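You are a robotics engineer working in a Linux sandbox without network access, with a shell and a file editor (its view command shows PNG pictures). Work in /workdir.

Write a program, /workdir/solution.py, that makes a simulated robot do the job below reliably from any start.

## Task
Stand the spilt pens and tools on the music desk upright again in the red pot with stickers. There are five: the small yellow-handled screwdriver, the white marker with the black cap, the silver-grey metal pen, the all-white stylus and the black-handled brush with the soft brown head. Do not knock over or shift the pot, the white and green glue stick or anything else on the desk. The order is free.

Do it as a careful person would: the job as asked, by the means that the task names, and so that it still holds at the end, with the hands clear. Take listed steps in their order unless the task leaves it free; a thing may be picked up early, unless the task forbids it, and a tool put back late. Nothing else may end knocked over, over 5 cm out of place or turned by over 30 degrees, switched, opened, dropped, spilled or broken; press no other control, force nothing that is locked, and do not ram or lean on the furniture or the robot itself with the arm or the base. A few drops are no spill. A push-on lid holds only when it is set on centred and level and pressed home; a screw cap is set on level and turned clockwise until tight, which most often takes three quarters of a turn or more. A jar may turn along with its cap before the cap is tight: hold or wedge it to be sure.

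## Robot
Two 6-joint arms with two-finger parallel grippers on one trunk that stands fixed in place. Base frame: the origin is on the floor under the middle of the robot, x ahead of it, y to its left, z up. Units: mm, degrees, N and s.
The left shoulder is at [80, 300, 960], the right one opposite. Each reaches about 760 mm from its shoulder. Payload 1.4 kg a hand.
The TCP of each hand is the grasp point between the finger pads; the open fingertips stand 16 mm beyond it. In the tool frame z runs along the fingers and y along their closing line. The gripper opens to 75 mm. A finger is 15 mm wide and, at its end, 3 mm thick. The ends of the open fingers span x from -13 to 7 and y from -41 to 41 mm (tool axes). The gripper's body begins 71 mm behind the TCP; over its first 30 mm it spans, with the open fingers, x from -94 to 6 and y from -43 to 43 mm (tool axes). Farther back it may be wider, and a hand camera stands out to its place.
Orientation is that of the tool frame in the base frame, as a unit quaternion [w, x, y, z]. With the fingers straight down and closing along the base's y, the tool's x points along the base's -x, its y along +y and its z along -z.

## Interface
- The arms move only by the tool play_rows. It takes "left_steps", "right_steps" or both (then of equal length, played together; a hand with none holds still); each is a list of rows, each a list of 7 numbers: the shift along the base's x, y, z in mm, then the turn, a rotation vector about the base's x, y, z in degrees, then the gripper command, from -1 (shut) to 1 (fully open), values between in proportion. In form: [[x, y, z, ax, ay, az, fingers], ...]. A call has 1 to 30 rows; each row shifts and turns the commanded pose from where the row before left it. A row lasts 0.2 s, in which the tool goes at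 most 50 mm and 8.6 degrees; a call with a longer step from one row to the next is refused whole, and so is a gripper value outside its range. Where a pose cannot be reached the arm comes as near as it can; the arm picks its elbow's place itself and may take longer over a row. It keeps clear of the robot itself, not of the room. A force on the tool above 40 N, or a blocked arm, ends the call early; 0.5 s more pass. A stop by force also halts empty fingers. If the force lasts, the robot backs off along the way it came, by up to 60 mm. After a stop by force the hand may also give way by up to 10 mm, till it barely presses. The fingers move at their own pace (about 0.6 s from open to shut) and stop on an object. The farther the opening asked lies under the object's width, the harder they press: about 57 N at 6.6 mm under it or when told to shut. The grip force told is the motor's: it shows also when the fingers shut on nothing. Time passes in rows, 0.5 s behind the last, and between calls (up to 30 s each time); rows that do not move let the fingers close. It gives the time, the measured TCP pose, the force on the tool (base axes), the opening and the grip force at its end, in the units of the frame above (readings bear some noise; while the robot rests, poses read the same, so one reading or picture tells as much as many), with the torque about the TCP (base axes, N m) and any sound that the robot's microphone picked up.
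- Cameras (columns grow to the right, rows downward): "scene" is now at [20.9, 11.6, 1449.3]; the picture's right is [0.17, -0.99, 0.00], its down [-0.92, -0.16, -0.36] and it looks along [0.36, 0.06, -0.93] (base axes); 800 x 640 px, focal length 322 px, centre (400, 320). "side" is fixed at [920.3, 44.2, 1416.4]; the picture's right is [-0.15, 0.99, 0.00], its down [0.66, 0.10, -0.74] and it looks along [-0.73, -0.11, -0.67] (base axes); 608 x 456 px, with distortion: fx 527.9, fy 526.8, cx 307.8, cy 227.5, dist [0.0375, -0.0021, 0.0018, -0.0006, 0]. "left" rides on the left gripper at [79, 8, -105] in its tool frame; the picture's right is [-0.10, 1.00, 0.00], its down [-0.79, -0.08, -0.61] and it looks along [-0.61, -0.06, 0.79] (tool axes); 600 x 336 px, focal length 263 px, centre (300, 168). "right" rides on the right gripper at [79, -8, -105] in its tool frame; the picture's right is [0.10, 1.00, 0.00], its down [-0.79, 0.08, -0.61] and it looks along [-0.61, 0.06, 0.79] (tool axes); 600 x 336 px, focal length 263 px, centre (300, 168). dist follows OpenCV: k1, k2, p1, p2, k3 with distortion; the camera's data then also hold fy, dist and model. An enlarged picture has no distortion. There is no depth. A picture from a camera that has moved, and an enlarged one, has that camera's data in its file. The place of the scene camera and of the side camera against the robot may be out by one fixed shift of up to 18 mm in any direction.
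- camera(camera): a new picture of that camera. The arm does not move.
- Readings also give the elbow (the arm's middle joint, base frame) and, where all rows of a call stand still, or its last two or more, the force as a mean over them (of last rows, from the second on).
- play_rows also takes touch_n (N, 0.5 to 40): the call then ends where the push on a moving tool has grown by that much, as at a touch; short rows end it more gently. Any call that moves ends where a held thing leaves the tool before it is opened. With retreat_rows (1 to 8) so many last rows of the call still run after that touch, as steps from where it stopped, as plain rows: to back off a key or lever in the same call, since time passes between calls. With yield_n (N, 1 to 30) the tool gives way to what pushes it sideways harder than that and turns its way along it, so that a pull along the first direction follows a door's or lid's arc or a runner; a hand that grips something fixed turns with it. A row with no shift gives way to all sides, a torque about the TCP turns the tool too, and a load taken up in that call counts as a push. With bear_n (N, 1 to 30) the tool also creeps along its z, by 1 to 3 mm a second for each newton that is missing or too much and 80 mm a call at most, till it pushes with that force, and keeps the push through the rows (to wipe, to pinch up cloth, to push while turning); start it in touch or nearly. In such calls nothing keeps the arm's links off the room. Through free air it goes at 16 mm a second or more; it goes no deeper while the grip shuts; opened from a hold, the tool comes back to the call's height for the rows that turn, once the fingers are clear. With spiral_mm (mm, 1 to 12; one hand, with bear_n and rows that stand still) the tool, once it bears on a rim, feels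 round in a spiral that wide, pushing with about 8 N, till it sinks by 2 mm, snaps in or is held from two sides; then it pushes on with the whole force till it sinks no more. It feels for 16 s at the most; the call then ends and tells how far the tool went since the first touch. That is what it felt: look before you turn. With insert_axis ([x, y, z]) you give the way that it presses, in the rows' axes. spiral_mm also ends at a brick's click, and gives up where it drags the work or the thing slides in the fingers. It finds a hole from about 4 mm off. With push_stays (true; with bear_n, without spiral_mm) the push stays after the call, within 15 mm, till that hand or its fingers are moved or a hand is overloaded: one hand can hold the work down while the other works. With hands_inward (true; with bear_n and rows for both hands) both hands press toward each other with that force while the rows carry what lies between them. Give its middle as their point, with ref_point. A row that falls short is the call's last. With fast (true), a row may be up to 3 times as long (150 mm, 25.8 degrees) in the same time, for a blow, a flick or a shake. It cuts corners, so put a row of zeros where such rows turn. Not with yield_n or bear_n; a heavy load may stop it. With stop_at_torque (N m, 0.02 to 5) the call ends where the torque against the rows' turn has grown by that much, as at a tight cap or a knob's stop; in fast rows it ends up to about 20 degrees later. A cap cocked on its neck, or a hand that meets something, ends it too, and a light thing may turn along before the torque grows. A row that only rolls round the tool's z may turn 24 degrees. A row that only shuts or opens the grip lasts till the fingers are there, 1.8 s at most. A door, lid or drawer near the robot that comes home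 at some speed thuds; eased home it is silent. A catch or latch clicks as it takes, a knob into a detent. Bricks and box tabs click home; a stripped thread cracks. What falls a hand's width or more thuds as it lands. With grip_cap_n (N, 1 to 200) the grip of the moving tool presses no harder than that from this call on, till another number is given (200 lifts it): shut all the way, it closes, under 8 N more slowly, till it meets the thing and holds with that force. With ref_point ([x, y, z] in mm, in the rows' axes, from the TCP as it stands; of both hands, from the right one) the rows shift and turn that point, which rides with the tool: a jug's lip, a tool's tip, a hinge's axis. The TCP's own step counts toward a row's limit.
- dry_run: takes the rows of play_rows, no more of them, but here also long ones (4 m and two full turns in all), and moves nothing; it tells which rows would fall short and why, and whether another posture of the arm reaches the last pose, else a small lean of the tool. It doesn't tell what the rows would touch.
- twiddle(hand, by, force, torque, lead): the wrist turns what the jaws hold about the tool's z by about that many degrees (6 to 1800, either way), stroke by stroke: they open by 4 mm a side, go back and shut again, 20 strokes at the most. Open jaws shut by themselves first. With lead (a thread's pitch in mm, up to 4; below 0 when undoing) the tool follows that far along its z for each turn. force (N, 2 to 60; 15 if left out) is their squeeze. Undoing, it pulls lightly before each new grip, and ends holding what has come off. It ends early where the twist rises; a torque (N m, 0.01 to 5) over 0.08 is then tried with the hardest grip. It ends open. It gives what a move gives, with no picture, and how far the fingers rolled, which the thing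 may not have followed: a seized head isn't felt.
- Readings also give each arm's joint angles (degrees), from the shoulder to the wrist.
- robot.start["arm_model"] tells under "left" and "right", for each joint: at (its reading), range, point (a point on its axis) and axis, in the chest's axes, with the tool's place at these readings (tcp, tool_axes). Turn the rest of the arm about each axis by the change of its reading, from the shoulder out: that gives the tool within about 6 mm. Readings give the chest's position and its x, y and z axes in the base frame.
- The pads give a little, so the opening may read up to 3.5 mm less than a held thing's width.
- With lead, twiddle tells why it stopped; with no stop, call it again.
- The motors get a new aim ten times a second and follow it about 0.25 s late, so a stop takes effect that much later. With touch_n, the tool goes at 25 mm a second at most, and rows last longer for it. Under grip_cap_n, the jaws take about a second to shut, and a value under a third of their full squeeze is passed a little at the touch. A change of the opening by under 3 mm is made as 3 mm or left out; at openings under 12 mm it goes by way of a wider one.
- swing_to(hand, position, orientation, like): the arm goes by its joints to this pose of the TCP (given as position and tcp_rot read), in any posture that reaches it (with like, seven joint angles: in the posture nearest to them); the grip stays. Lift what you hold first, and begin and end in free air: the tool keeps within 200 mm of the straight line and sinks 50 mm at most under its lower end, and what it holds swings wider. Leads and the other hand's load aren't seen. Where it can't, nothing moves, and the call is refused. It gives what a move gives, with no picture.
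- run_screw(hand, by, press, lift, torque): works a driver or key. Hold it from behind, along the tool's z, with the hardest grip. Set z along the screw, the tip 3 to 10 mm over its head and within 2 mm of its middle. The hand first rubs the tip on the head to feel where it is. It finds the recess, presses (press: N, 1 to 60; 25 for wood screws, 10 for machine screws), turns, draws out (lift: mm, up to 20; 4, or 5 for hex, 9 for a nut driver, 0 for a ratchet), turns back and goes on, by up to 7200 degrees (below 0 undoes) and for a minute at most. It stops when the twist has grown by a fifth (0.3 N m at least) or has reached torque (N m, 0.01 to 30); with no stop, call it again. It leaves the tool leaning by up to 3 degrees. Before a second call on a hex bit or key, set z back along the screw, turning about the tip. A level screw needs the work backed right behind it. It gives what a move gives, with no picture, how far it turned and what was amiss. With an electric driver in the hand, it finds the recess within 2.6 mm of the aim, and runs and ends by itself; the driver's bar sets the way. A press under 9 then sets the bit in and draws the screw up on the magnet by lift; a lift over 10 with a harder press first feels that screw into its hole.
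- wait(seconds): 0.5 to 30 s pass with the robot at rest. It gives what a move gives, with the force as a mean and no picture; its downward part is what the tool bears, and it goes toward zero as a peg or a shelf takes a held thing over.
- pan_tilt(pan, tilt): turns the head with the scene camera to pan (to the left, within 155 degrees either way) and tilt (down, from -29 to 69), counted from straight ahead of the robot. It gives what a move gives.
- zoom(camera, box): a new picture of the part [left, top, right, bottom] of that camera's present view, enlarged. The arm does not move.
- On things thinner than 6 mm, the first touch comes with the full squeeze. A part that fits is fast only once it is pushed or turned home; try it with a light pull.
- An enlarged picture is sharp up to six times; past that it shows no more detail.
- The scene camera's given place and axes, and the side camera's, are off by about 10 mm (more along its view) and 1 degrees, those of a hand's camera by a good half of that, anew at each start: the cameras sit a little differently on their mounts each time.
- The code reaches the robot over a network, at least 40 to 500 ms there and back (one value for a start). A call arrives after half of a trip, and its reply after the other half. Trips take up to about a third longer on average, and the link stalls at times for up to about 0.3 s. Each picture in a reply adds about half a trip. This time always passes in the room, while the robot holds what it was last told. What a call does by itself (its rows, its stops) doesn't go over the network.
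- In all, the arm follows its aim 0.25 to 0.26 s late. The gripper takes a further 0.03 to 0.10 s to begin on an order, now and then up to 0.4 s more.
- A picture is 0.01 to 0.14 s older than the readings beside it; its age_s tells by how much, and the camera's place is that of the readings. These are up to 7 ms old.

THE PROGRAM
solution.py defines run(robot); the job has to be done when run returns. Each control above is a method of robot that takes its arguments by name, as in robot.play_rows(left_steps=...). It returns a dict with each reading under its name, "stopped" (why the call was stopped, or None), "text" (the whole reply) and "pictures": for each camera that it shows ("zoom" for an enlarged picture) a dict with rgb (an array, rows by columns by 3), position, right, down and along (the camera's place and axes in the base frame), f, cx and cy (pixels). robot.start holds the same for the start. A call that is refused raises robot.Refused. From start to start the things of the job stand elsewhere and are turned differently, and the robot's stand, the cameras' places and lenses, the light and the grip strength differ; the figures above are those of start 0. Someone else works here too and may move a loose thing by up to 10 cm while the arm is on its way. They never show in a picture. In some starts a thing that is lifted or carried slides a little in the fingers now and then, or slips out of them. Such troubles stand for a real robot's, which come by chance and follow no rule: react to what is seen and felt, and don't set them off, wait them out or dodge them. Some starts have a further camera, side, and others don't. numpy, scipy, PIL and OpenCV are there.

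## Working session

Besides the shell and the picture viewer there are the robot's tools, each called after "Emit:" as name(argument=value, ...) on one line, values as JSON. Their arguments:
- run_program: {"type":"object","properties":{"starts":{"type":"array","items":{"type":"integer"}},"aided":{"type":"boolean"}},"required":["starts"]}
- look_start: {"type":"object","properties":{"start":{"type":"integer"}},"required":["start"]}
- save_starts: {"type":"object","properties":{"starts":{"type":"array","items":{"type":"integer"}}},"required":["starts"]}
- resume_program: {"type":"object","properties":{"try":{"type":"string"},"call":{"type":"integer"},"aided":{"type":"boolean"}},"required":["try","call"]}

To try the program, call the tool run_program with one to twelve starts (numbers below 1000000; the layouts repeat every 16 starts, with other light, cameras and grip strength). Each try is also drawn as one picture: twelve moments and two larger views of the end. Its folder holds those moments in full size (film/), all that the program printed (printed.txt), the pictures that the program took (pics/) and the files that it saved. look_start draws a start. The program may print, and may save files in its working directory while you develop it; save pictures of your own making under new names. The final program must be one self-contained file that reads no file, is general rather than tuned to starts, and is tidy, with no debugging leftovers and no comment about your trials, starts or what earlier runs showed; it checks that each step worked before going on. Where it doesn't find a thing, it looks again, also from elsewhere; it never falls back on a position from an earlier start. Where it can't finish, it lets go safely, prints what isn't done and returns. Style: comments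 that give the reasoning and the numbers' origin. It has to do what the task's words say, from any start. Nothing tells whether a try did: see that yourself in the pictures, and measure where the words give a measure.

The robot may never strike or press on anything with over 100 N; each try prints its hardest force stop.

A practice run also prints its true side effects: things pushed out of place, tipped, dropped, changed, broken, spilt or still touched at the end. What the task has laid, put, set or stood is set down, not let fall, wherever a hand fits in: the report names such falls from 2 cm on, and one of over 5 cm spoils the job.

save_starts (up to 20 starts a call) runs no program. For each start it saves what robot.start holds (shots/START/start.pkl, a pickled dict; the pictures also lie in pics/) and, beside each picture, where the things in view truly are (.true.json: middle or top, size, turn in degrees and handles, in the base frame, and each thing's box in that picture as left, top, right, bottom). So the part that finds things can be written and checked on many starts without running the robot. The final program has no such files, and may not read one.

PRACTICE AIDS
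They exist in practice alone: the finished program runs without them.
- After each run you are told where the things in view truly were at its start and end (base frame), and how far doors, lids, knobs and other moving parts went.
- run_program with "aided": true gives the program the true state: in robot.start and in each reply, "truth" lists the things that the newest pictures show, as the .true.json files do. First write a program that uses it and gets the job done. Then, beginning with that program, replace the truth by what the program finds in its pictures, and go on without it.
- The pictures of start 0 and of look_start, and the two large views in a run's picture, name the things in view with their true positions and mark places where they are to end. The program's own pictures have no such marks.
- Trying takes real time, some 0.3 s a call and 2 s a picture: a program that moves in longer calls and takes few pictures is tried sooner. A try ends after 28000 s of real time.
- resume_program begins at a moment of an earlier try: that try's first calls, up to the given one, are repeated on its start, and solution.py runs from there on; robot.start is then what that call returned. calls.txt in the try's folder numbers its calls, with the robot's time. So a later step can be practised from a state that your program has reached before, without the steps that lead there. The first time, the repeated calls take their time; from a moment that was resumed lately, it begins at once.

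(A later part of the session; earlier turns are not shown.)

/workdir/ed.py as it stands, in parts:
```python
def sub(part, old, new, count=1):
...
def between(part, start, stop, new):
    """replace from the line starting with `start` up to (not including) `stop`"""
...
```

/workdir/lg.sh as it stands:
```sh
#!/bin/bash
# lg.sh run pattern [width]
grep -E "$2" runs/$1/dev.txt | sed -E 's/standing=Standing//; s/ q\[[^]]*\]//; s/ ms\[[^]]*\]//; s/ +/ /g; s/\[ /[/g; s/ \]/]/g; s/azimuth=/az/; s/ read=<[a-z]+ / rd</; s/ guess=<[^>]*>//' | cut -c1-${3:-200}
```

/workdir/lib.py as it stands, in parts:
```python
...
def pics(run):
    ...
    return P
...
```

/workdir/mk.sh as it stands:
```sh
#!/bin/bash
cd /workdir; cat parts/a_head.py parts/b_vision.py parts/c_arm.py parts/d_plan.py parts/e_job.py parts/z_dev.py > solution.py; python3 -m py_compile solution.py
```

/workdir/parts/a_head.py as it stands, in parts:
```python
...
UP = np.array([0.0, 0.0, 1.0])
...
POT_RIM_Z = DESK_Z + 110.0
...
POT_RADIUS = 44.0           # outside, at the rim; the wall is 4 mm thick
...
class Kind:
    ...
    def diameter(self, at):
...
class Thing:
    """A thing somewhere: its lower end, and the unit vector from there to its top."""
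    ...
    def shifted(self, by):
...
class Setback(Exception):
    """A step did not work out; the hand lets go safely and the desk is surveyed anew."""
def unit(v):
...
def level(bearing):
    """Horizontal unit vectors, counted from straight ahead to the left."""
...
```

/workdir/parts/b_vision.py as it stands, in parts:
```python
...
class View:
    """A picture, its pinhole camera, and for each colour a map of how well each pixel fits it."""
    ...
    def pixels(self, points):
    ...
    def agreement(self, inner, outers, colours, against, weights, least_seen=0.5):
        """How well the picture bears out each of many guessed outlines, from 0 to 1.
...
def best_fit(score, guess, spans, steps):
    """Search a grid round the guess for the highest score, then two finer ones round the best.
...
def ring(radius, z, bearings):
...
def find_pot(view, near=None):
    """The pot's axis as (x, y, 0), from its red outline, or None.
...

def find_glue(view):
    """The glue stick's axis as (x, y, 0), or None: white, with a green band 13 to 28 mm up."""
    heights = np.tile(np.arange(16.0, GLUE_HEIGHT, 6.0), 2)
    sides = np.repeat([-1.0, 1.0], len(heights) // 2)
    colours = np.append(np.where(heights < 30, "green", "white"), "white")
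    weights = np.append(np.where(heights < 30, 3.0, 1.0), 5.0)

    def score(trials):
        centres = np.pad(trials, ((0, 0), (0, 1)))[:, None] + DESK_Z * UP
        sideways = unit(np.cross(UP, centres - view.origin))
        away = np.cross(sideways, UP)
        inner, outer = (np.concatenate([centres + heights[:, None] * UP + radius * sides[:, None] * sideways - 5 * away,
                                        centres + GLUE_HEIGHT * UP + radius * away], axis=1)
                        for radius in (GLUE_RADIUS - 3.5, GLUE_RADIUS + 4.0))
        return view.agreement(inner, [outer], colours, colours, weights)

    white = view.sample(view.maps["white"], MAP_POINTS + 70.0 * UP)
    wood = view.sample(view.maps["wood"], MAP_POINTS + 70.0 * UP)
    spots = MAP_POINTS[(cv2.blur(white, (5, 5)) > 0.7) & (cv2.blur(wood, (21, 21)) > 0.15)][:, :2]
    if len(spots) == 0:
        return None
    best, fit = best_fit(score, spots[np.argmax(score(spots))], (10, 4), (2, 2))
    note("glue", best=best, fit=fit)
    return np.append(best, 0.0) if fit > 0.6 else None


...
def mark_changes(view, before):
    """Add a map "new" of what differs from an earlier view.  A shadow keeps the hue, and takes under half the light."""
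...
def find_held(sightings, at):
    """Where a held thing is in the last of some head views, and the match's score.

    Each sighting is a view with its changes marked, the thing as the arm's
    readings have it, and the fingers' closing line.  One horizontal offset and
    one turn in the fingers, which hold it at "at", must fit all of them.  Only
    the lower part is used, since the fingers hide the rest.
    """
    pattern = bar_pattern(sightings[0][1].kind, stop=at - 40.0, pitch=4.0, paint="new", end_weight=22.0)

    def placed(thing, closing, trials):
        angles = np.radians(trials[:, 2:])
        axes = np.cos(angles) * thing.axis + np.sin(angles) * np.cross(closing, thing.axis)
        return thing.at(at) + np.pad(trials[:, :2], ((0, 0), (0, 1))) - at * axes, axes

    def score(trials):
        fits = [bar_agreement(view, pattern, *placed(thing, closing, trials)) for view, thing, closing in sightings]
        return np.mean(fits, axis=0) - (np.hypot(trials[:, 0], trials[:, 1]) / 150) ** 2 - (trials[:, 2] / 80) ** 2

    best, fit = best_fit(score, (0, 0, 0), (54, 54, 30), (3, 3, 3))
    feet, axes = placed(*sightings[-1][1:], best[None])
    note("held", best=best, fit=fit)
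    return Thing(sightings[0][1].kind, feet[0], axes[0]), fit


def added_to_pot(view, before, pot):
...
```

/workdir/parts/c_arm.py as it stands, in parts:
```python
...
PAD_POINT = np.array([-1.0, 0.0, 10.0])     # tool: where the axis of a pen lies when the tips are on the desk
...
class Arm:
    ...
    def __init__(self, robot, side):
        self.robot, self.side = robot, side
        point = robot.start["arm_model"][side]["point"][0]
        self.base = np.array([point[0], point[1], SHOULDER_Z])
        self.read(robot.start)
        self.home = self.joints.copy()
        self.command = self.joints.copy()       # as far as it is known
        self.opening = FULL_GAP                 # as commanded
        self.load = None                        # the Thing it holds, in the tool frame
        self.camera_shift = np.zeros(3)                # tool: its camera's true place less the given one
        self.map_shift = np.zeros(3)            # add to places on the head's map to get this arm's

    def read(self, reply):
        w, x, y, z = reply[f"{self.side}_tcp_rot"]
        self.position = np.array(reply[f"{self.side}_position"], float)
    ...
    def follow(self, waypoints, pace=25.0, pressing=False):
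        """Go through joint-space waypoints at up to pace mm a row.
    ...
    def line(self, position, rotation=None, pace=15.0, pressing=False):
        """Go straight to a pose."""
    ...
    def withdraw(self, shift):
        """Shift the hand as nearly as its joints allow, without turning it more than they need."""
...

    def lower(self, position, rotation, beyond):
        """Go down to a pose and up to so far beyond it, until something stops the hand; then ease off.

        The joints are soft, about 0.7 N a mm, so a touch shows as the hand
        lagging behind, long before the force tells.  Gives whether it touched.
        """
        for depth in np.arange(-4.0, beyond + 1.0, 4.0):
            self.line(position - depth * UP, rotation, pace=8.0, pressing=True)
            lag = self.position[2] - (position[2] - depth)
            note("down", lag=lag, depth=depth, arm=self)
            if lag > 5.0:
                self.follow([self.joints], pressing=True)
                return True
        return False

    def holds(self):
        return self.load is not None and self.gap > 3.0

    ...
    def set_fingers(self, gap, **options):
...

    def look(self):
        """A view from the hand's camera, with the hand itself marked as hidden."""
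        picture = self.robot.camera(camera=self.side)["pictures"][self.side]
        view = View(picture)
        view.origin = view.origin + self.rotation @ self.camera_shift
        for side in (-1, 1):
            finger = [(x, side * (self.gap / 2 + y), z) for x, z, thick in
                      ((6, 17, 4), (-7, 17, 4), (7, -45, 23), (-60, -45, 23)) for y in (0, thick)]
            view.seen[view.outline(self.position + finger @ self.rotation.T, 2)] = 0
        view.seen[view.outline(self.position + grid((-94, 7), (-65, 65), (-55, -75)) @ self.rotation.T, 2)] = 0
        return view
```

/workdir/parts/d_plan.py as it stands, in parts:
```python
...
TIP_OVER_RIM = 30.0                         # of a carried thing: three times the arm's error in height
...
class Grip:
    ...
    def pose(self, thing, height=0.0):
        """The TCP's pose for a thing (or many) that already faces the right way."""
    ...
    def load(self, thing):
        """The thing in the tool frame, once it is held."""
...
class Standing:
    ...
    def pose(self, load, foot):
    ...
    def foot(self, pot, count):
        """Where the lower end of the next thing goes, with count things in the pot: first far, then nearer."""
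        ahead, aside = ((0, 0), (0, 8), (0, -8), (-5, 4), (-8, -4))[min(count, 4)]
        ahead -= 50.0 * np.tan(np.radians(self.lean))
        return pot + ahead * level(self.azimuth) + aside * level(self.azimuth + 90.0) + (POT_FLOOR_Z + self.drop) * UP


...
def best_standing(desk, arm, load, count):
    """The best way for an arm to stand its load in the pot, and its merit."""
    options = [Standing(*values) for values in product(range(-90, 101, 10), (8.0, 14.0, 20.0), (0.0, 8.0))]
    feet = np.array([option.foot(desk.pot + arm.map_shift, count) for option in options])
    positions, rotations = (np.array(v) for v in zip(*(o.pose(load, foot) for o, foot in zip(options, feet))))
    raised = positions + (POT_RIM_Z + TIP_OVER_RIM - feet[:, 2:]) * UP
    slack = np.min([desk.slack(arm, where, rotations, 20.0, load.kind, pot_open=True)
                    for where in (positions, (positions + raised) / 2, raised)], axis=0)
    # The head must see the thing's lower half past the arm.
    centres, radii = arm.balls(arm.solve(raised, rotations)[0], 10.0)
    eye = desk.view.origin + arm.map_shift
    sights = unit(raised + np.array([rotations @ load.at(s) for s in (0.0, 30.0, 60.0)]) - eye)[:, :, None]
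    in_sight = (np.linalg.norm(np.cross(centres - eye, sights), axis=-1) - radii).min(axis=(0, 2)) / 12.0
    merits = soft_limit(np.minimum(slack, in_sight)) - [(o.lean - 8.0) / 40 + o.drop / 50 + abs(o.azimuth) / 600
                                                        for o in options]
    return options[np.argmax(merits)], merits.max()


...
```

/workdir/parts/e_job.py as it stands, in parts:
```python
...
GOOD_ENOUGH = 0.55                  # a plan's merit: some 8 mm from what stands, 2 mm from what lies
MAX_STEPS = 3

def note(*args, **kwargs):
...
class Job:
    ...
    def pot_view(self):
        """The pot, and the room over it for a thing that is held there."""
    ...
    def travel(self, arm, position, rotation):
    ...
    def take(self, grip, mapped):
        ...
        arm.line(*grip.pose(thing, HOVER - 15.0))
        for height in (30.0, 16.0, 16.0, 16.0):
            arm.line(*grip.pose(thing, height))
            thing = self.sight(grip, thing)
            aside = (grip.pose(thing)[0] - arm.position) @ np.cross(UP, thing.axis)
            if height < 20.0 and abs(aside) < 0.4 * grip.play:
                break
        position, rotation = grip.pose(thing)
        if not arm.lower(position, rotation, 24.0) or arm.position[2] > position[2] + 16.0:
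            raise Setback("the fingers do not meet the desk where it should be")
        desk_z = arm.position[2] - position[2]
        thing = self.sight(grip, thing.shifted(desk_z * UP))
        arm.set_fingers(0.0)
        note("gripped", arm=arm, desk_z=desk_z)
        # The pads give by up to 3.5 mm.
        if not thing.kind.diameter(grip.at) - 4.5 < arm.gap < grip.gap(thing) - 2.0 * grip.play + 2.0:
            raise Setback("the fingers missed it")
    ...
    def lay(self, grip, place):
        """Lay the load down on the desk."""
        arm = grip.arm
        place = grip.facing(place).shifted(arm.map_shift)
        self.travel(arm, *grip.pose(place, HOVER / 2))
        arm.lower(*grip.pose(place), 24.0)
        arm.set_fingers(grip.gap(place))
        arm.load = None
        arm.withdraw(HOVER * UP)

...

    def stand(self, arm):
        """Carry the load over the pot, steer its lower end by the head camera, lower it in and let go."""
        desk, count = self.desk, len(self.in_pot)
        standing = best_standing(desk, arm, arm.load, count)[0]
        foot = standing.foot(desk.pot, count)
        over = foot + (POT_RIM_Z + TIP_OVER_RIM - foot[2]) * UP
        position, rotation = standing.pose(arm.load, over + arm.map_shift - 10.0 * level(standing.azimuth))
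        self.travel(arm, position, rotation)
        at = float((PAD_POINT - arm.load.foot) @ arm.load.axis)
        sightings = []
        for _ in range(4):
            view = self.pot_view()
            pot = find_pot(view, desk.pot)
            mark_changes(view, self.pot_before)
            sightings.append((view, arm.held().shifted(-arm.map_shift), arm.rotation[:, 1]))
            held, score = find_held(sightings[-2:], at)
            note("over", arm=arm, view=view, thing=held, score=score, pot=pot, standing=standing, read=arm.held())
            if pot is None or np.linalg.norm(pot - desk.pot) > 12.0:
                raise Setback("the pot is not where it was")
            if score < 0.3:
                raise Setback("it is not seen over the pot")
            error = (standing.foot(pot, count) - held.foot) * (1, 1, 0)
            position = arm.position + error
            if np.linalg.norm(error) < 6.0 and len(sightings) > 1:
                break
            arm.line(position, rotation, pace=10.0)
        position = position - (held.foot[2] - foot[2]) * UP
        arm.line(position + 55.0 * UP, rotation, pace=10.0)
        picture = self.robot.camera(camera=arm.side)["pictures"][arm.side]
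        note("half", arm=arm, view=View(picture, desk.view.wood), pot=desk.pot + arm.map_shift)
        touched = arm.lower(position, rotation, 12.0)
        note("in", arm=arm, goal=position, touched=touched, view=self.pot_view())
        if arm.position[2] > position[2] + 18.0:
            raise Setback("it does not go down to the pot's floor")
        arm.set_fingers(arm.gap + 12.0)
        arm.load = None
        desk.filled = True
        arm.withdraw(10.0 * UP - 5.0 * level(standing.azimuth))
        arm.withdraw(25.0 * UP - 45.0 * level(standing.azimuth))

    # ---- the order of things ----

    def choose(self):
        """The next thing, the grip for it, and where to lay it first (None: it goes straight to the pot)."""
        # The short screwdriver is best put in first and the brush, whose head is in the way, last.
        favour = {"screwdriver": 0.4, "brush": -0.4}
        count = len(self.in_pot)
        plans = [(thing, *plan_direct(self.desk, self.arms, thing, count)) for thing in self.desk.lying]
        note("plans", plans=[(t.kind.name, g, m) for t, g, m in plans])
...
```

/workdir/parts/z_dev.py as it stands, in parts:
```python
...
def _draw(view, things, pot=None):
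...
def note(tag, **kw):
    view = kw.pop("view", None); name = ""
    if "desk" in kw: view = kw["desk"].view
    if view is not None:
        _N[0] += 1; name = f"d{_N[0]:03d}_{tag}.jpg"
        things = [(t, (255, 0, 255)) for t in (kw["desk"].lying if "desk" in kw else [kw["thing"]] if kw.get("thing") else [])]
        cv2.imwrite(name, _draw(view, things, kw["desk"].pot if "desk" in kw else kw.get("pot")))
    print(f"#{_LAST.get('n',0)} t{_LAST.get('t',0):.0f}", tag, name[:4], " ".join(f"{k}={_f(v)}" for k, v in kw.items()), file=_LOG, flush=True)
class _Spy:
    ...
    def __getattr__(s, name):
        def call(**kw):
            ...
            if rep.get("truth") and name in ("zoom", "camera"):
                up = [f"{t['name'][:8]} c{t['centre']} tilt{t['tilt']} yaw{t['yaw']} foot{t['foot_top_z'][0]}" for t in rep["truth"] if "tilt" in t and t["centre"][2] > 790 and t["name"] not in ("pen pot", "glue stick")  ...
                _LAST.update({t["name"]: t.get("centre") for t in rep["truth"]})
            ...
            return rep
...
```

```bash
cd /workdir && ls runs; ./lg.sh 011_start3 "over|half|in |TRUE|added|down|gripped|lifted|held" 230 | head -70; python3 mont.py 011_start3 half in -w 450 -n 3
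```

```text
003_start1
004_start0
005_start0
006_start0
006_start13
006_start6
007_start0
008_start0
009_start0
010_start0
010_start1
010_start3
011_start3
#10 t29 hover d003 arm=r p[316.8 86.9 837.6] gap23.0 thing=<marke foot[193.9 69.3 756.] b3.1 z0.00> score=1.00
#16 t36 down lag=1.78 depth=-4.00 arm=r p[316.4 71.4 771.8] gap23.0
#17 t38 down lag=4.98 depth=0.00 arm=r p[316.7 71.5 771.] gap23.0
#18 t39 down lag=8.48 depth=4.00 arm=r p[316.5 72.2 770.5] gap22.9
#21 t42 gripped arm=r p[317.9 74.9 774.9] gap9.2 desk_z=8.48
#22 t45 lifted arm=r p[320.8 78.3 851.2] gap9.2 at=127.75
 TRUE ['fine mar c[373.0, -104.0, 939.0] tilt167 yaw-24.0 foot869.0']
#24 t50 held best=[-22.4 22.2 1.1] fit=0.94
#24 t50 over d007 arm=r p[371.6 -108.4 1013.7] gap9.2 thing=<marke foot[343.3 -116.6 885.6] b58.7 z0.99> score=0.94 pot=[378.5 -119.2 0.] (az60, lean=8.0, drop=0.0) rd<foot[366.4 -116.6 885.2] b58.6 z0.99>
 TRUE ['fine mar c[404.0, -112.0, 936.0] tilt167 yaw-24.0 foot866.0']
#26 t52 held best=[-23.5 21.5 0.1] fit=0.94
#26 t52 over d008 arm=r p[402.7 -117.9 1010.2] gap9.2 thing=<marke foot[374.8 -124.3 881.7] b58.7 z0.99> score=0.94 pot=[379.5 -118.8 0.] (az60, lean=8.0, drop=0.0) rd<foot[398. -125.4 881.6] b58.7 z0.99>
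 TRUE ['fine mar c[403.0, -112.0, 862.0] tilt167 yaw-24.0 foot792.0']
#28 t57 half d009 arm=r p[402. -117.3 935.2] gap9.2 pot=[376.2 -97.9 0.]
#29 t60 down lag=8.56 depth=-4.00 arm=r p[405.2 -115.1 895.1] gap9.2
 TRUE ['fine mar c[408.0, -109.0, 824.0] tilt168 yaw-23.0 foot754.0']
#31 t61 in d010 arm=r p[405.2 -114.1 896.1] gap9.2 goal=[403.8 -118.5 882.5] touched=True
 TRUE ['fine mar c[373.0, -98.0, 820.0] tilt156 yaw-29.0 foot754.0']
#37 t72 added d012 added=402.85
#40 t86 hover d013 arm=r p[295.3 52.7 834.6] gap29.2 thing=<metal foot[162.8 44.8 755.] b3.4 z0.00> score=0.91
#46 t93 down lag=0.98 depth=-4.00 arm=r p[294.9 48.7 771.] gap29.2
#47 t94 down lag=4.38 depth=0.00 arm=r p[292.9 50.3 770.4] gap29.2
#48 t96 down lag=7.98 depth=4.00 arm=r p[293.4 50.4 770.] gap29.0
#51 t99 gripped arm=r p[293.8 51. 771.5] gap8.3 desk_z=5.78
#52 t102 lifted arm=r p[296.2 51.1 841.1] gap8.3 at=130.81
 TRUE ['steel pe c[365.0, -94.0, 946.0] tilt168 yaw-28.0 foot873.0']
#54 t107 held best=[-26.8 20.5 0.9] fit=0.95
#54 t107 over d017 arm=r p[361.9 -95.5 1021.5] gap8.3 thing=<metal foot[333.7 -103.5 890.] b49.4 z0.99> score=0.95 pot=[380.1 -116.1 0.] (az50, lean=8.0, drop=0.0) rd<foot[356.9 -101.2 889.7] b49.4 z0.99>
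 TRUE ['steel pe c[401.0, -105.0, 944.0] tilt167 yaw-28.0 foot871.0']
#56 t110 held best=[-29.3 19.3 -0.5] fit=0.94
#56 t110 over d018 arm=r p[399.1 -108.7 1019.2] gap8.3 thing=<metal foot[370.4 -115.8 887.3] b50.4 z0.99> score=0.94 pot=[382. -116.6 0.] (az50, lean=8.0, drop=0.0) rd<foot[394.2 -114.7 887.4] b50.4 z0.99>
 TRUE ['fine mar c[373.0, -96.0, 821.0] tilt157 yaw-27.0 foot753.0', 'steel pe c[400.0, -108.0, 865.0] tilt167 yaw-28.0 foot792.0']
#58 t114 half d019 arm=r p[398.5 -110.6 938.6] gap8.3 pot=[375.1 -94.7 0.]
#59 t117 down lag=9.06 depth=-4.00 arm=r p[401.7 -108.1 899.] gap8.3
 TRUE ['fine mar c[380.0, -89.0, 821.0] tilt157 yaw-17.0 foot754.0', 'steel pe c[407.0, -105.0, 828.0] tilt169 yaw-28.0 foot754.0']
#61 t118 in d020 arm=r p[402. -106.6 901.] gap8.3 goal=[400. -109.8 885.9] touched=True
 TRUE ['steel pe c[412.0, -100.0, 825.0] tilt162 yaw-28.0 foot753.0']
#67 t128 added d022 added=617.28
#70 t141 hover d023 arm=r p[282. -1.4 837.3] gap29.3 thing=<stylu foot[165.1 -8. 754.5] b3.4 z0.00> score=1.00
#76 t148 down lag=0.60 depth=-4.00 arm=r p[285.6 -2.3 770.5] gap29.3
#77 t149 down lag=4.20 depth=0.00 arm=r p[285.9 -2.2 770.1] gap29.3
#78 t150 down lag=8.20 depth=4.00 arm=r p[286.3 -2.3 770.1] gap29.3
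#81 t153 gripped arm=r p[286.6 -1. 771.2] gap7.0 desk_z=5.70
#82 t156 lifted arm=r p[288.4 0.3 841.] gap7.0 at=122.89
 TRUE ['stylus c[385.0, -99.0, 940.0] tilt167 yaw-7.0 foot873.0']
#84 t162 held best=[-25.5 22.2 -0.2] fit=0.93
#84 t162 over d027 arm=r p[380.8 -106.1 1009.5] gap7.0 thing=<stylu foot[357.9 -109.4 887.2] b55.2 z0.99> score=0.93 pot=[385.7 -113.5 0.] (az60, lean=8.0, drop=8.0) rd<foot[376.4 -110.4 887.2] b55.3 z0.99>
 TRUE ['stylus c[415.0, -111.0, 939.0] tilt167 yaw-7.0 foot872.0']
#86 t165 held best=[-25.2 23.5 0.2] fit=0.94
#86 t165 over d028 arm=r p[411.2 -119. 1007.8] gap7.0 thing=<stylu foot[388.5 -122.2 885.6] b56.9 z0.99> score=0.94 pot=[385.7 -113.5 0.] (az60, lean=8.0, drop=8.0) rd<foot[407.1 -123.7 885.5] b56.9 z0.99>
 TRUE ['stylus c[413.0, -113.0, 870.0] tilt167 yaw-7.0 foot803.0']
#88 t169 half d029 arm=r p[409.7 -121.1 938.] gap7.0 pot=[378.7 -91.8 0.]
#89 t172 down lag=-0.92 depth=-4.00 arm=r p[411.1 -119.4 887.3] gap7.0
#90 t173 down lag=2.68 depth=0.00 arm=r p[412.3 -120.2 886.9] gap7.0
#91 t174 down lag=6.18 depth=4.00 arm=r p[413.7 -119. 886.4] gap7.0
 TRUE ['fine mar c[382.0, -89.0, 821.0] tilt157 yaw-17.0 foot754.0', 'steel pe c[415.0, -99.0, 825.0] tilt161 yaw-27.0 foot753.0', 'stylus c[421.0, -111.0, 821.0] tilt169 yaw-7.0 foot754.0']
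#93 t175 in d030 arm=r p[413.7 -118.2 888.3] gap7.0 goal=[411.9 -120.3 884.2] touched=True
 TRUE ['steel pe c[390.0, -97.0, 819.0] tilt148 yaw-33.0 foot753.0', 'stylus c[409.0, -92.0, 817.0] tilt158 yaw-8.0 foot752.0']
#99 t186 added d032 added=905.41
```

View /workdir/v.png

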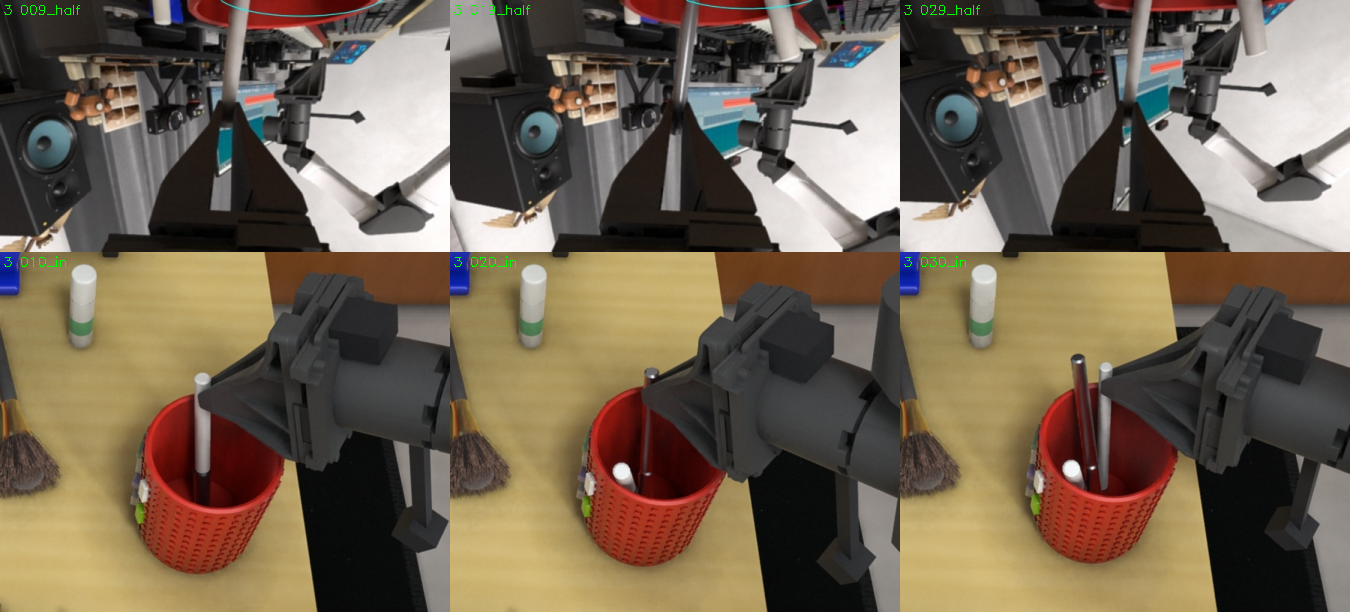

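```bash
cd /workdir && cat > t12.py <<'E'
exec(open('lib.py').read())
for run in sys.argv[1:]:
    P=pics(run); last=None
    print(run)
    for p in P:
        for t in p['truth'] or []:
            if t['name']=='pen pot' and t['centre']!=last:
                print(' call',p['n'],p['cam'],t['centre'],t.get('yaw'),t.get('tilt')); last=t['centre']
P=pics(sys.argv[1]); print([t for t in P[8]['truth']][:3])
E
python3 t12.py 011_start3 010_start0; ls runs/011_start3 | grep -v "^d0"; cat runs/011_start3/printed.txt | tail -20
```

```text
011_start3
 call 2 scene [381.0, -112.0, 805.0] 158.0 0
 call 31 scene [384.0, -110.0, 805.0] 159.0 0
 call 61 scene [390.0, -107.0, 805.0] 160.0 0
 call 93 scene [392.0, -107.0, 805.0] 161.0 0
010_start0
 call 2 scene [535.0, -97.0, 805.0] -162.0 0
[{'name': 'make-up brush', 'centre': [491.0, 29.0, 766.0], 'size': [173.0, 31.0, 31.0], 'yaw': -169.0, 'tilt': 0, 'foot_top_z': [750.0, 781.0]}, {'name': 'pen pot', 'centre': [381.0, -112.0, 805.0], 'size': [90.0, 88.0, 110.0], 'yaw': 158.0, 'tilt': 0, 'foot_top_z': [750.0, 860.0]}, {'name': 'small screwdriver', 'centre': [245.0, -140.0, 756.0], 'size': [12.0, 12.0, 130.0], 'yaw': -90.0, 'tilt': 90, 'foot_top_z': [750.0, 762.0]}]
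calls.txt
dev.txt
film
film.png
pics
pics.pkl
printed.txt
solution.py
in the pot: 3
```

```bash
cd /workdir && ./lg.sh 010_start0 "gripped| in |TRUE|over" 210 | head -40; cat > e1.py <<'E'
from ed import *
sub('b_vision','''def find_glue(view):''','''def find_rim(view, guess):
    """The middle of the pot's rim and the pot's axis, seen by a hand's camera from close beside it; or None.

    The outline is the two sides, and the rim's near arc from below or its far
    arc from above.  Its width gives the distance and its bend the height.
    """
    away = unit((guess - view.origin) * (1, 1, 0))
    frame = np.array([away, np.cross(UP, away), UP])
    tangent = np.degrees(np.arccos(min(POT_RADIUS / np.linalg.norm((guess - view.origin)[:2]), 0.7)))
    across = np.linspace(-1, 1, 24)

    def outline(margin, above):
        arc = across * (180.0 - tangent) if above else 180.0 + across * tangent
        sides = [ring(POT_RADIUS - depth / 28 + margin, -depth, [180.0 - tangent, 180.0 + tangent])
                 for depth in np.arange(4.0, 40.0, 5.0)]
        return np.concatenate([ring(POT_RADIUS - 1.0 + margin, margin, arc)] + sides) @ frame

    def placed(trials):
        trials = np.pad(trials, ((0, 0), (0, 5 - trials.shape[1])))
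        return guess + trials[:, :3] @ frame, Rotation.from_rotvec(np.radians(trials[:, 3:]) @ frame[:2]).as_matrix()

    def score(trials, margins):
        centres, turns = placed(trials)
        above = (((view.origin - centres) * turns[..., 2]).sum(axis=1) > 0).astype(int)
        inner, outer = (centres[:, None] + np.array([np.concatenate([outline(sign * m, up) for m in margins])
                                                     for up in (False, True)])[above] @ np.swapaxes(turns, 1, 2)
                        for sign in (-1, 1))
        red = np.array(["red"] * inner.shape[1])
        return view.agreement(inner, [outer], red, red, np.ones(len(red)), 0.6) - (trials[:, 3:] ** 2).sum(axis=1) / 4000

    best, fit = best_fit(lambda trials: score(trials, (3.0, 7.0)), (0, 0, 0), (42, 36, 32), (6, 4, 4))
    best, fit = best_fit(lambda trials: score(trials, (0.7, 2.0)), (*best, 0, 0), (6, 2, 4, 6, 9), (3, 2, 2, 3, 3))
    centres, turns = placed(best[None])
    note("rim", best=best, fit=fit, view=view, rim=(centres[0], turns[0]))
    return (centres[0], turns[0, :, 2]) if fit > 0.45 else None


def find_glue(view):''')
sub('b_vision','''    note("held", best=best, fit=fit)
    return Thing(sightings[0][1].kind, feet[0], axes[0]), fit''','''    note("held", best=best, fit=fit)
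    # What shows as its lower end from above is that end's near edge.
    kind, away = sightings[0][1].kind, unit((feet[0] - sightings[0][0].origin) * (1, 1, 0))
    return Thing(kind, feet[0] + kind.diameter(0.0) / 2 * away, axes[0]), fit''')
between('c_arm','    def lower(self','    def holds(self','''    def lower(self, position, rotation, heights):
        """Go down through some heights over a pose, until something bears the hand; then ease off.

        The joints are soft, about 0.7 N a mm, so a touch shows as the hand
        lagging behind, long before the force tells.  Gives whether it touched.
        """
        for height in heights:
            self.line(position + height * UP, rotation, pace=8.0, pressing=True)
            lag = self.position[2] - (position[2] + height)
            note("down", lag=lag, height=height, arm=self)
            if lag > 5.0:
                self.follow([self.joints], pressing=True)
                return True
        return False

''')
sub('c_arm','''        self.camera_shift = np.zeros(3)                # tool: its camera's true place less the given one
        self.map_shift = np.zeros(3)            # add to places on the head's map to get this arm's
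''','''        self.camera_shift = np.zeros(3)         # tool: its camera's true place less the given one
        self.map_shift = np.zeros(3)            # add to places on the head's map to get this arm's
        self.sag = 0.0                          # how much lower than read it truly is at the pot
        self.wood = None                        # the desk's colour in its camera
''')
sub('c_arm','''    def look(self):
        """A view from the hand's camera, with the hand itself marked as hidden."""
        picture = self.robot.camera(camera=self.side)["pictures"][self.side]
        view = View(picture)
''','''    def look(self, at_desk=True):
        """A view from the hand's camera, with the hand itself marked as hidden."""
        picture = self.robot.camera(camera=self.side)["pictures"][self.side]
        view = View(picture, None if at_desk else self.wood)
        self.wood = view.wood
''')
sub('d_plan','''        ahead, aside = ((0, 0), (0, 8), (0, -8), (-5, 4), (-8, -4))[min(count, 4)]
        ahead -= 50.0 * np.tan(np.radians(self.lean))
''','''        ahead, aside = ((0, 0), (0, 13), (0, -13), (-11, 6), (-11, -6))[min(count, 4)]
        ahead -= 50.0 * np.tan(np.radians(self.lean))
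''')
sub('d_plan','(8.0, 14.0, 20.0), (0.0, 8.0))]','(8.0, 14.0, 20.0), (4.0, 10.0))]')
sub('d_plan','+ o.drop / 50 +','+ (o.drop - 4.0) / 40 +')
sub('e_job','if not arm.lower(position, rotation, 24.0) or','if not arm.lower(position, rotation, TOUCH_DOWN) or')
sub('e_job','arm.lower(*grip.pose(place), 24.0)','arm.lower(*grip.pose(place), TOUCH_DOWN)')
sub('e_job','MAX_STEPS = 3','TOUCH_DOWN = np.arange(4.0, -25.0, -4.0)     # heights over the desk, as read, at which to feel for it\nMAX_STEPS = 12')
between('e_job','    def stand(self, arm):','    # ---- the order of things','''    def stand(self, arm):
        """Carry the load over the pot, steer its lower end by the head camera, lower it in and let go."""
        desk, count = self.desk, len(self.in_pot)
        standing = best_standing(desk, arm, arm.load, count)[0]
        foot = standing.foot(desk.pot, count)
        over = foot + (POT_RIM_Z + TIP_OVER_RIM - foot[2]) * UP
        shift = arm.map_shift + arm.sag * UP
        position, rotation = standing.pose(arm.load, over + shift - 10.0 * level(standing.azimuth))
        self.travel(arm, position, rotation)
        at = float((PAD_POINT - arm.load.foot) @ arm.load.axis)
        sightings = []
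        for _ in range(4):
            view = self.pot_view()
            pot = find_pot(view, desk.pot)
            mark_changes(view, self.pot_before)
            sightings.append((view, arm.held().shifted(-shift), arm.rotation[:, 1]))
            held, score = find_held(sightings[-2:], at)
            note("over", arm=arm, view=view, thing=held, score=score, pot=pot, standing=standing, read=arm.held())
            if pot is None or np.linalg.norm(pot - desk.pot) > 12.0:
                raise Setback("the pot is not where it was")
            if score < 0.3:
                raise Setback("it is not seen over the pot")
            error = (standing.foot(pot, count) - held.foot) * (1, 1, 0)
            position = arm.position + error
            if np.linalg.norm(error) < 6.0 and len(sightings) > 1:
                break
            arm.line(position, rotation, pace=10.0)
        position = position - (held.foot[2] - foot[2]) * UP
        rim = pot + POT_RIM_Z * UP + arm.held().at(at) - held.at(at)
        touched = arm.lower(position, rotation, np.linspace(arm.position[2] - position[2], 24.0, 8)[1:])
        for height in (14.0, 4.0, 0.0, 0.0):
            found = find_rim(arm.look(at_desk=False), rim)
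            if found is not None:
                rim, upward = found
                wanted = rim + (foot - desk.pot) * (1, 1, 0) - (POT_RIM_Z - foot[2]) * upward
                error = wanted - arm.held().foot
                position, arm.sag = arm.position + error, rim[2] - POT_RIM_Z
                note("inside", error=error, sag=arm.sag, arm=arm, touched=touched)
                if np.linalg.norm(error[:2]) < 6.0 and abs(error[2]) < 3.0:
                    break
                height = 0.0
            if touched:
                break
            touched = arm.lower(position, rotation, [height])
        note("in", arm=arm, goal=position, touched=touched, view=self.pot_view())
        if arm.position[2] > position[2] + 18.0:
            raise Setback("it does not go down to the pot's floor")
        arm.set_fingers(arm.gap + 12.0)
        arm.load = None
        desk.filled = True
        arm.withdraw(10.0 * UP - 5.0 * level(standing.azimuth))
        arm.withdraw(25.0 * UP - 45.0 * level(standing.azimuth))

''')
sub('z_dev','''        cv2.imwrite(name, _draw(view, things, kw["desk"].pot if "desk" in kw else kw.get("pot")))''','''        im = _draw(view, things, kw["desk"].pot if "desk" in kw else kw.get("pot"))
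        if "rim" in kw:
            c, T = kw.pop("rim")
            for r, z in ((44, 0), (42.5, -40)): cv2.polylines(im, [(view.pixels(c + ring(r, z, np.arange(0, 360, 10)) @ T.T) * 8).round().astype(np.int32)], True, (255, 255, 0), 1, cv2.LINE_AA, 3)
        cv2.imwrite(name, im)''')
sub('z_dev','''t["centre"][2] > 790 and t["name"] not in ("pen pot", "glue stick") and''','''t["centre"][2] > 790 and t["name"] != "glue stick" and''')
E
python3 e1.py && ./mk.sh
```

```text
#10 t30 hover d003 arm=r p[337.5 -102.2 834.8] gap32.1 thing=<screw foot[228.3 -97.6 756.] b1.2 z0.00> score=0.99
#21 t44 gripped arm=r p[346.9 -93.2 770.2] gap10.6 desk_z=4.28
 TRUE ['small sc c[520.0, -104.0, 961.0] tilt170 yaw-52.0 foot896.0']
#24 t52 over d007 arm=r p[527.7 -107.7 1004.8] gap10.6 thing=<screw foot[486.9 -113.4 887.9] b39.9 z0.99> score=0.99 pot=[505. -100.8 0.] (az40, lean=8.0, drop=0.0) rd<foot[522.3 -112.2 887.7] b39.9 z0.99>
 TRUE ['small sc c[543.0, -91.0, 960.0] tilt171 yaw-52.0 foot895.0']
#26 t55 over d008 arm=r p[549. -92.2 1003.2] gap10.6 thing=<screw foot[510.8 -99.4 886.6] b41.9 z0.99> score=0.70 pot=[504.9 -100.7 0.] (az40, lean=8.0, drop=0.0) rd<foot[544.4 -97. 886.1] b42.3 z0.99>
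 TRUE ['small sc c[543.0, -88.0, 819.0] tilt171 yaw-52.0 foot753.0']
#32 t66 in d009 arm=r p[548.9 -89. 861.] gap10.6 goal=[546.9 -90.3 870.6] touched=False
 TRUE ['small sc c[550.0, -82.0, 817.0] tilt163 yaw-52.0 foot753.0']
#41 t94 hover d012 arm=r p[348.8 26.6 837.1] gap28.6 thing=<stylu foot[225.2 22.5 754.5] b2.2 z0.00> score=1.00
#51 t106 gripped arm=r p[346.6 27.2 772.3] gap7.1 desk_z=6.28
 TRUE ['stylus c[505.0, -94.0, 964.0] tilt171 yaw-53.0 foot897.0']
#54 t114 over d016 arm=r p[512.1 -99. 1008.9] gap7.1 thing=<stylu foot[473. -104.7 889.] b39.4 z0.98> score=0.90 pot=[505.1 -100.1 0.] (az40, lean=8.0, drop=0.0) rd<foot[507.2 -102.8 888.2] b39.2 z0.99>
 TRUE ['stylus c[531.0, -82.0, 962.0] tilt171 yaw-54.0 foot894.0']
#56 t117 over d017 arm=r p[536.4 -85.4 1006.4] gap7.1 thing=<stylu foot[518.7 -92.3 885.8] b39.1 z0.99> score=0.74 pot=[504.7 -100.3 0.] (az40, lean=8.0, drop=0.0) rd<foot[531.8 -89. 885.7] b39.1 z0.99>
 TRUE ['stylus c[510.0, -79.0, 962.0] tilt171 yaw-54.0 foot895.0']
#58 t120 over d018 arm=r p[515.9 -82.8 1007.2] gap7.1 thing=<stylu foot[478.3 -89.2 886.7] b39.5 z0.99> score=0.95 pot=[505.3 -100.2 0.] (az40, lean=8.0, drop=0.0) rd<foot[512. -85.9 886.4] b39.4 z0.99>
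 TRUE ['stylus c[529.0, -78.0, 963.0] tilt171 yaw-53.0 foot895.0']
#60 t124 over d019 arm=r p[535.8 -83.4 1007.5] gap7.1 thing=<stylu foot[498.3 -87.7 886.7] b40.0 z0.99> score=0.94 pot=[505.1 -100.6 0.] (az40, lean=8.0, drop=0.0) rd<foot[532. -86.6 886.7] b40.0 z0.99>
 TRUE ['stylus c[529.0, -82.0, 821.0] tilt171 yaw-54.0 foot753.0']
#66 t135 in d020 arm=r p[534.2 -84.8 864.6] gap7.1 goal=[535. -85.8 874.8] touched=False
 TRUE ['small sc c[536.0, -97.0, 810.0] tilt148 yaw-49.0 foot751.0', 'stylus c[543.0, -77.0, 817.0] tilt158 yaw-54.0 foot752.0']
 TRUE ['glue sti c[600.0, 20.0, 823.0] tilt0 yaw-90.0 foot810.0']
#78 t170 hover d024 arm=l p[336.2 92.3 833.4] gap22.0 thing=<metal foot[222.1 82.9 755.] b4.2 z0.00> score=0.86
#89 t184 gripped arm=l p[351. 89.7 769.7] gap8.3 desk_z=3.68
 TRUE ['steel pe c[513.0, -100.0, 966.0] tilt169 yaw-150.0 foot892.0', 'spectacl c[713.0, 46.0, 878.0] tilt0 yaw-91.0 foot869.0', 'toy robo c[793.0, 12.0, 931.0] tilt0 yaw-106.0 foot870.0', 'coiled e c[725.0, 4
#92 t193 over d028 arm=l p[510.2 -96.4 1013.] gap8.3 thing=<metal foot[480.3 -88.7 889.] b-57.3 z0.98> score=0.97 pot=[505.2 -99.5 0.] (az-60, lean=8.0, drop=0.0) rd<foot[505.5 -90.6 887.5] b-56.2 z0.99>
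 TRUE ['steel pe c[528.0, -118.0, 967.0] tilt169 yaw-150.0 foot893.0', 'landscap c[838.0, 92.0, 948.0] tilt0 yaw-94.0 foot870.0']
#94 t195 over d029 arm=l p[525.3 -113.8 1014.2] gap8.3 thing=<metal foot[496.9 -105. 891.1] b-60.7 z0.97> score=0.97 pot=[505.3 -100.5 0.] (az-60, lean=8.0, drop=0.0) rd<foot[522.4 -108.1 888.7] b-61.2 z0.99>
 TRUE ['small sc c[535.0, -94.0, 810.0] tilt147 yaw-52.0 foot751.0', 'steel pe c[529.0, -123.0, 827.0] tilt170 yaw-150.0 foot754.0', 'stylus c[545.0, -78.0, 817.0] tilt157 yaw-53.0 foot752.0']
#101 t208 in d030 arm=l p[525.2 -118.4 874.9] gap8.3 goal=[523. -116.7 877.1] touched=True
 TRUE ['steel pe c[528.0, -125.0, 827.0] tilt169 yaw-150.0 foot754.0']
#110 t235 hover d033 arm=r p[268.8 107. 837.] gap31.2 thing=<marke foot[382.9 111. 756.] b-177.4 z0.00> score=0.90
#123 t267 hover d036 arm=r p[261.6 109. 836.8] gap31.2 thing=<marke foot[384.8 108.5 756.] b-179.1 z0.00> score=0.91
#137 t284 gripped arm=r p[264.1 106.7 774.] gap10.5 desk_z=8.72
 TRUE ['fine mar c[501.0, -103.0, 962.0] tilt10 yaw132.0 foot892.0']
#141 t295 over d042 arm=r p[511.1 -106.2 1011.7] gap10.5 thing=<marke foot[467. -115. 884.3] b47.3 z0.99> score=0.91 pot=[505.7 -100.6 0.] (az50, lean=14.0, drop=8.0) rd<foot[495.7 -123. 886.6] b48.3 z0.97>
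 TRUE ['fine mar c[529.0, -97.0, 965.0] tilt9 yaw132.0 foot894.0']
#143 t298 over d043 arm=r p[536.6 -99. 1014.2] gap10.5 thing=<marke foot[495.1 -107.3 886.6] b50.9 z0.99> score=0.92 pot=[505.6 -100.8 0.] (az50, lean=14.0, drop=8.0) rd<foot[523.5 -115. 888.8] b50.5 z0.97>
 TRUE ['small sc c[535.0, -90.0, 810.0] tilt148 yaw-54.0 foot751.0', 'fine mar c[525.0, -97.0, 830.0] tilt9 yaw132.0 foot760.0']
```

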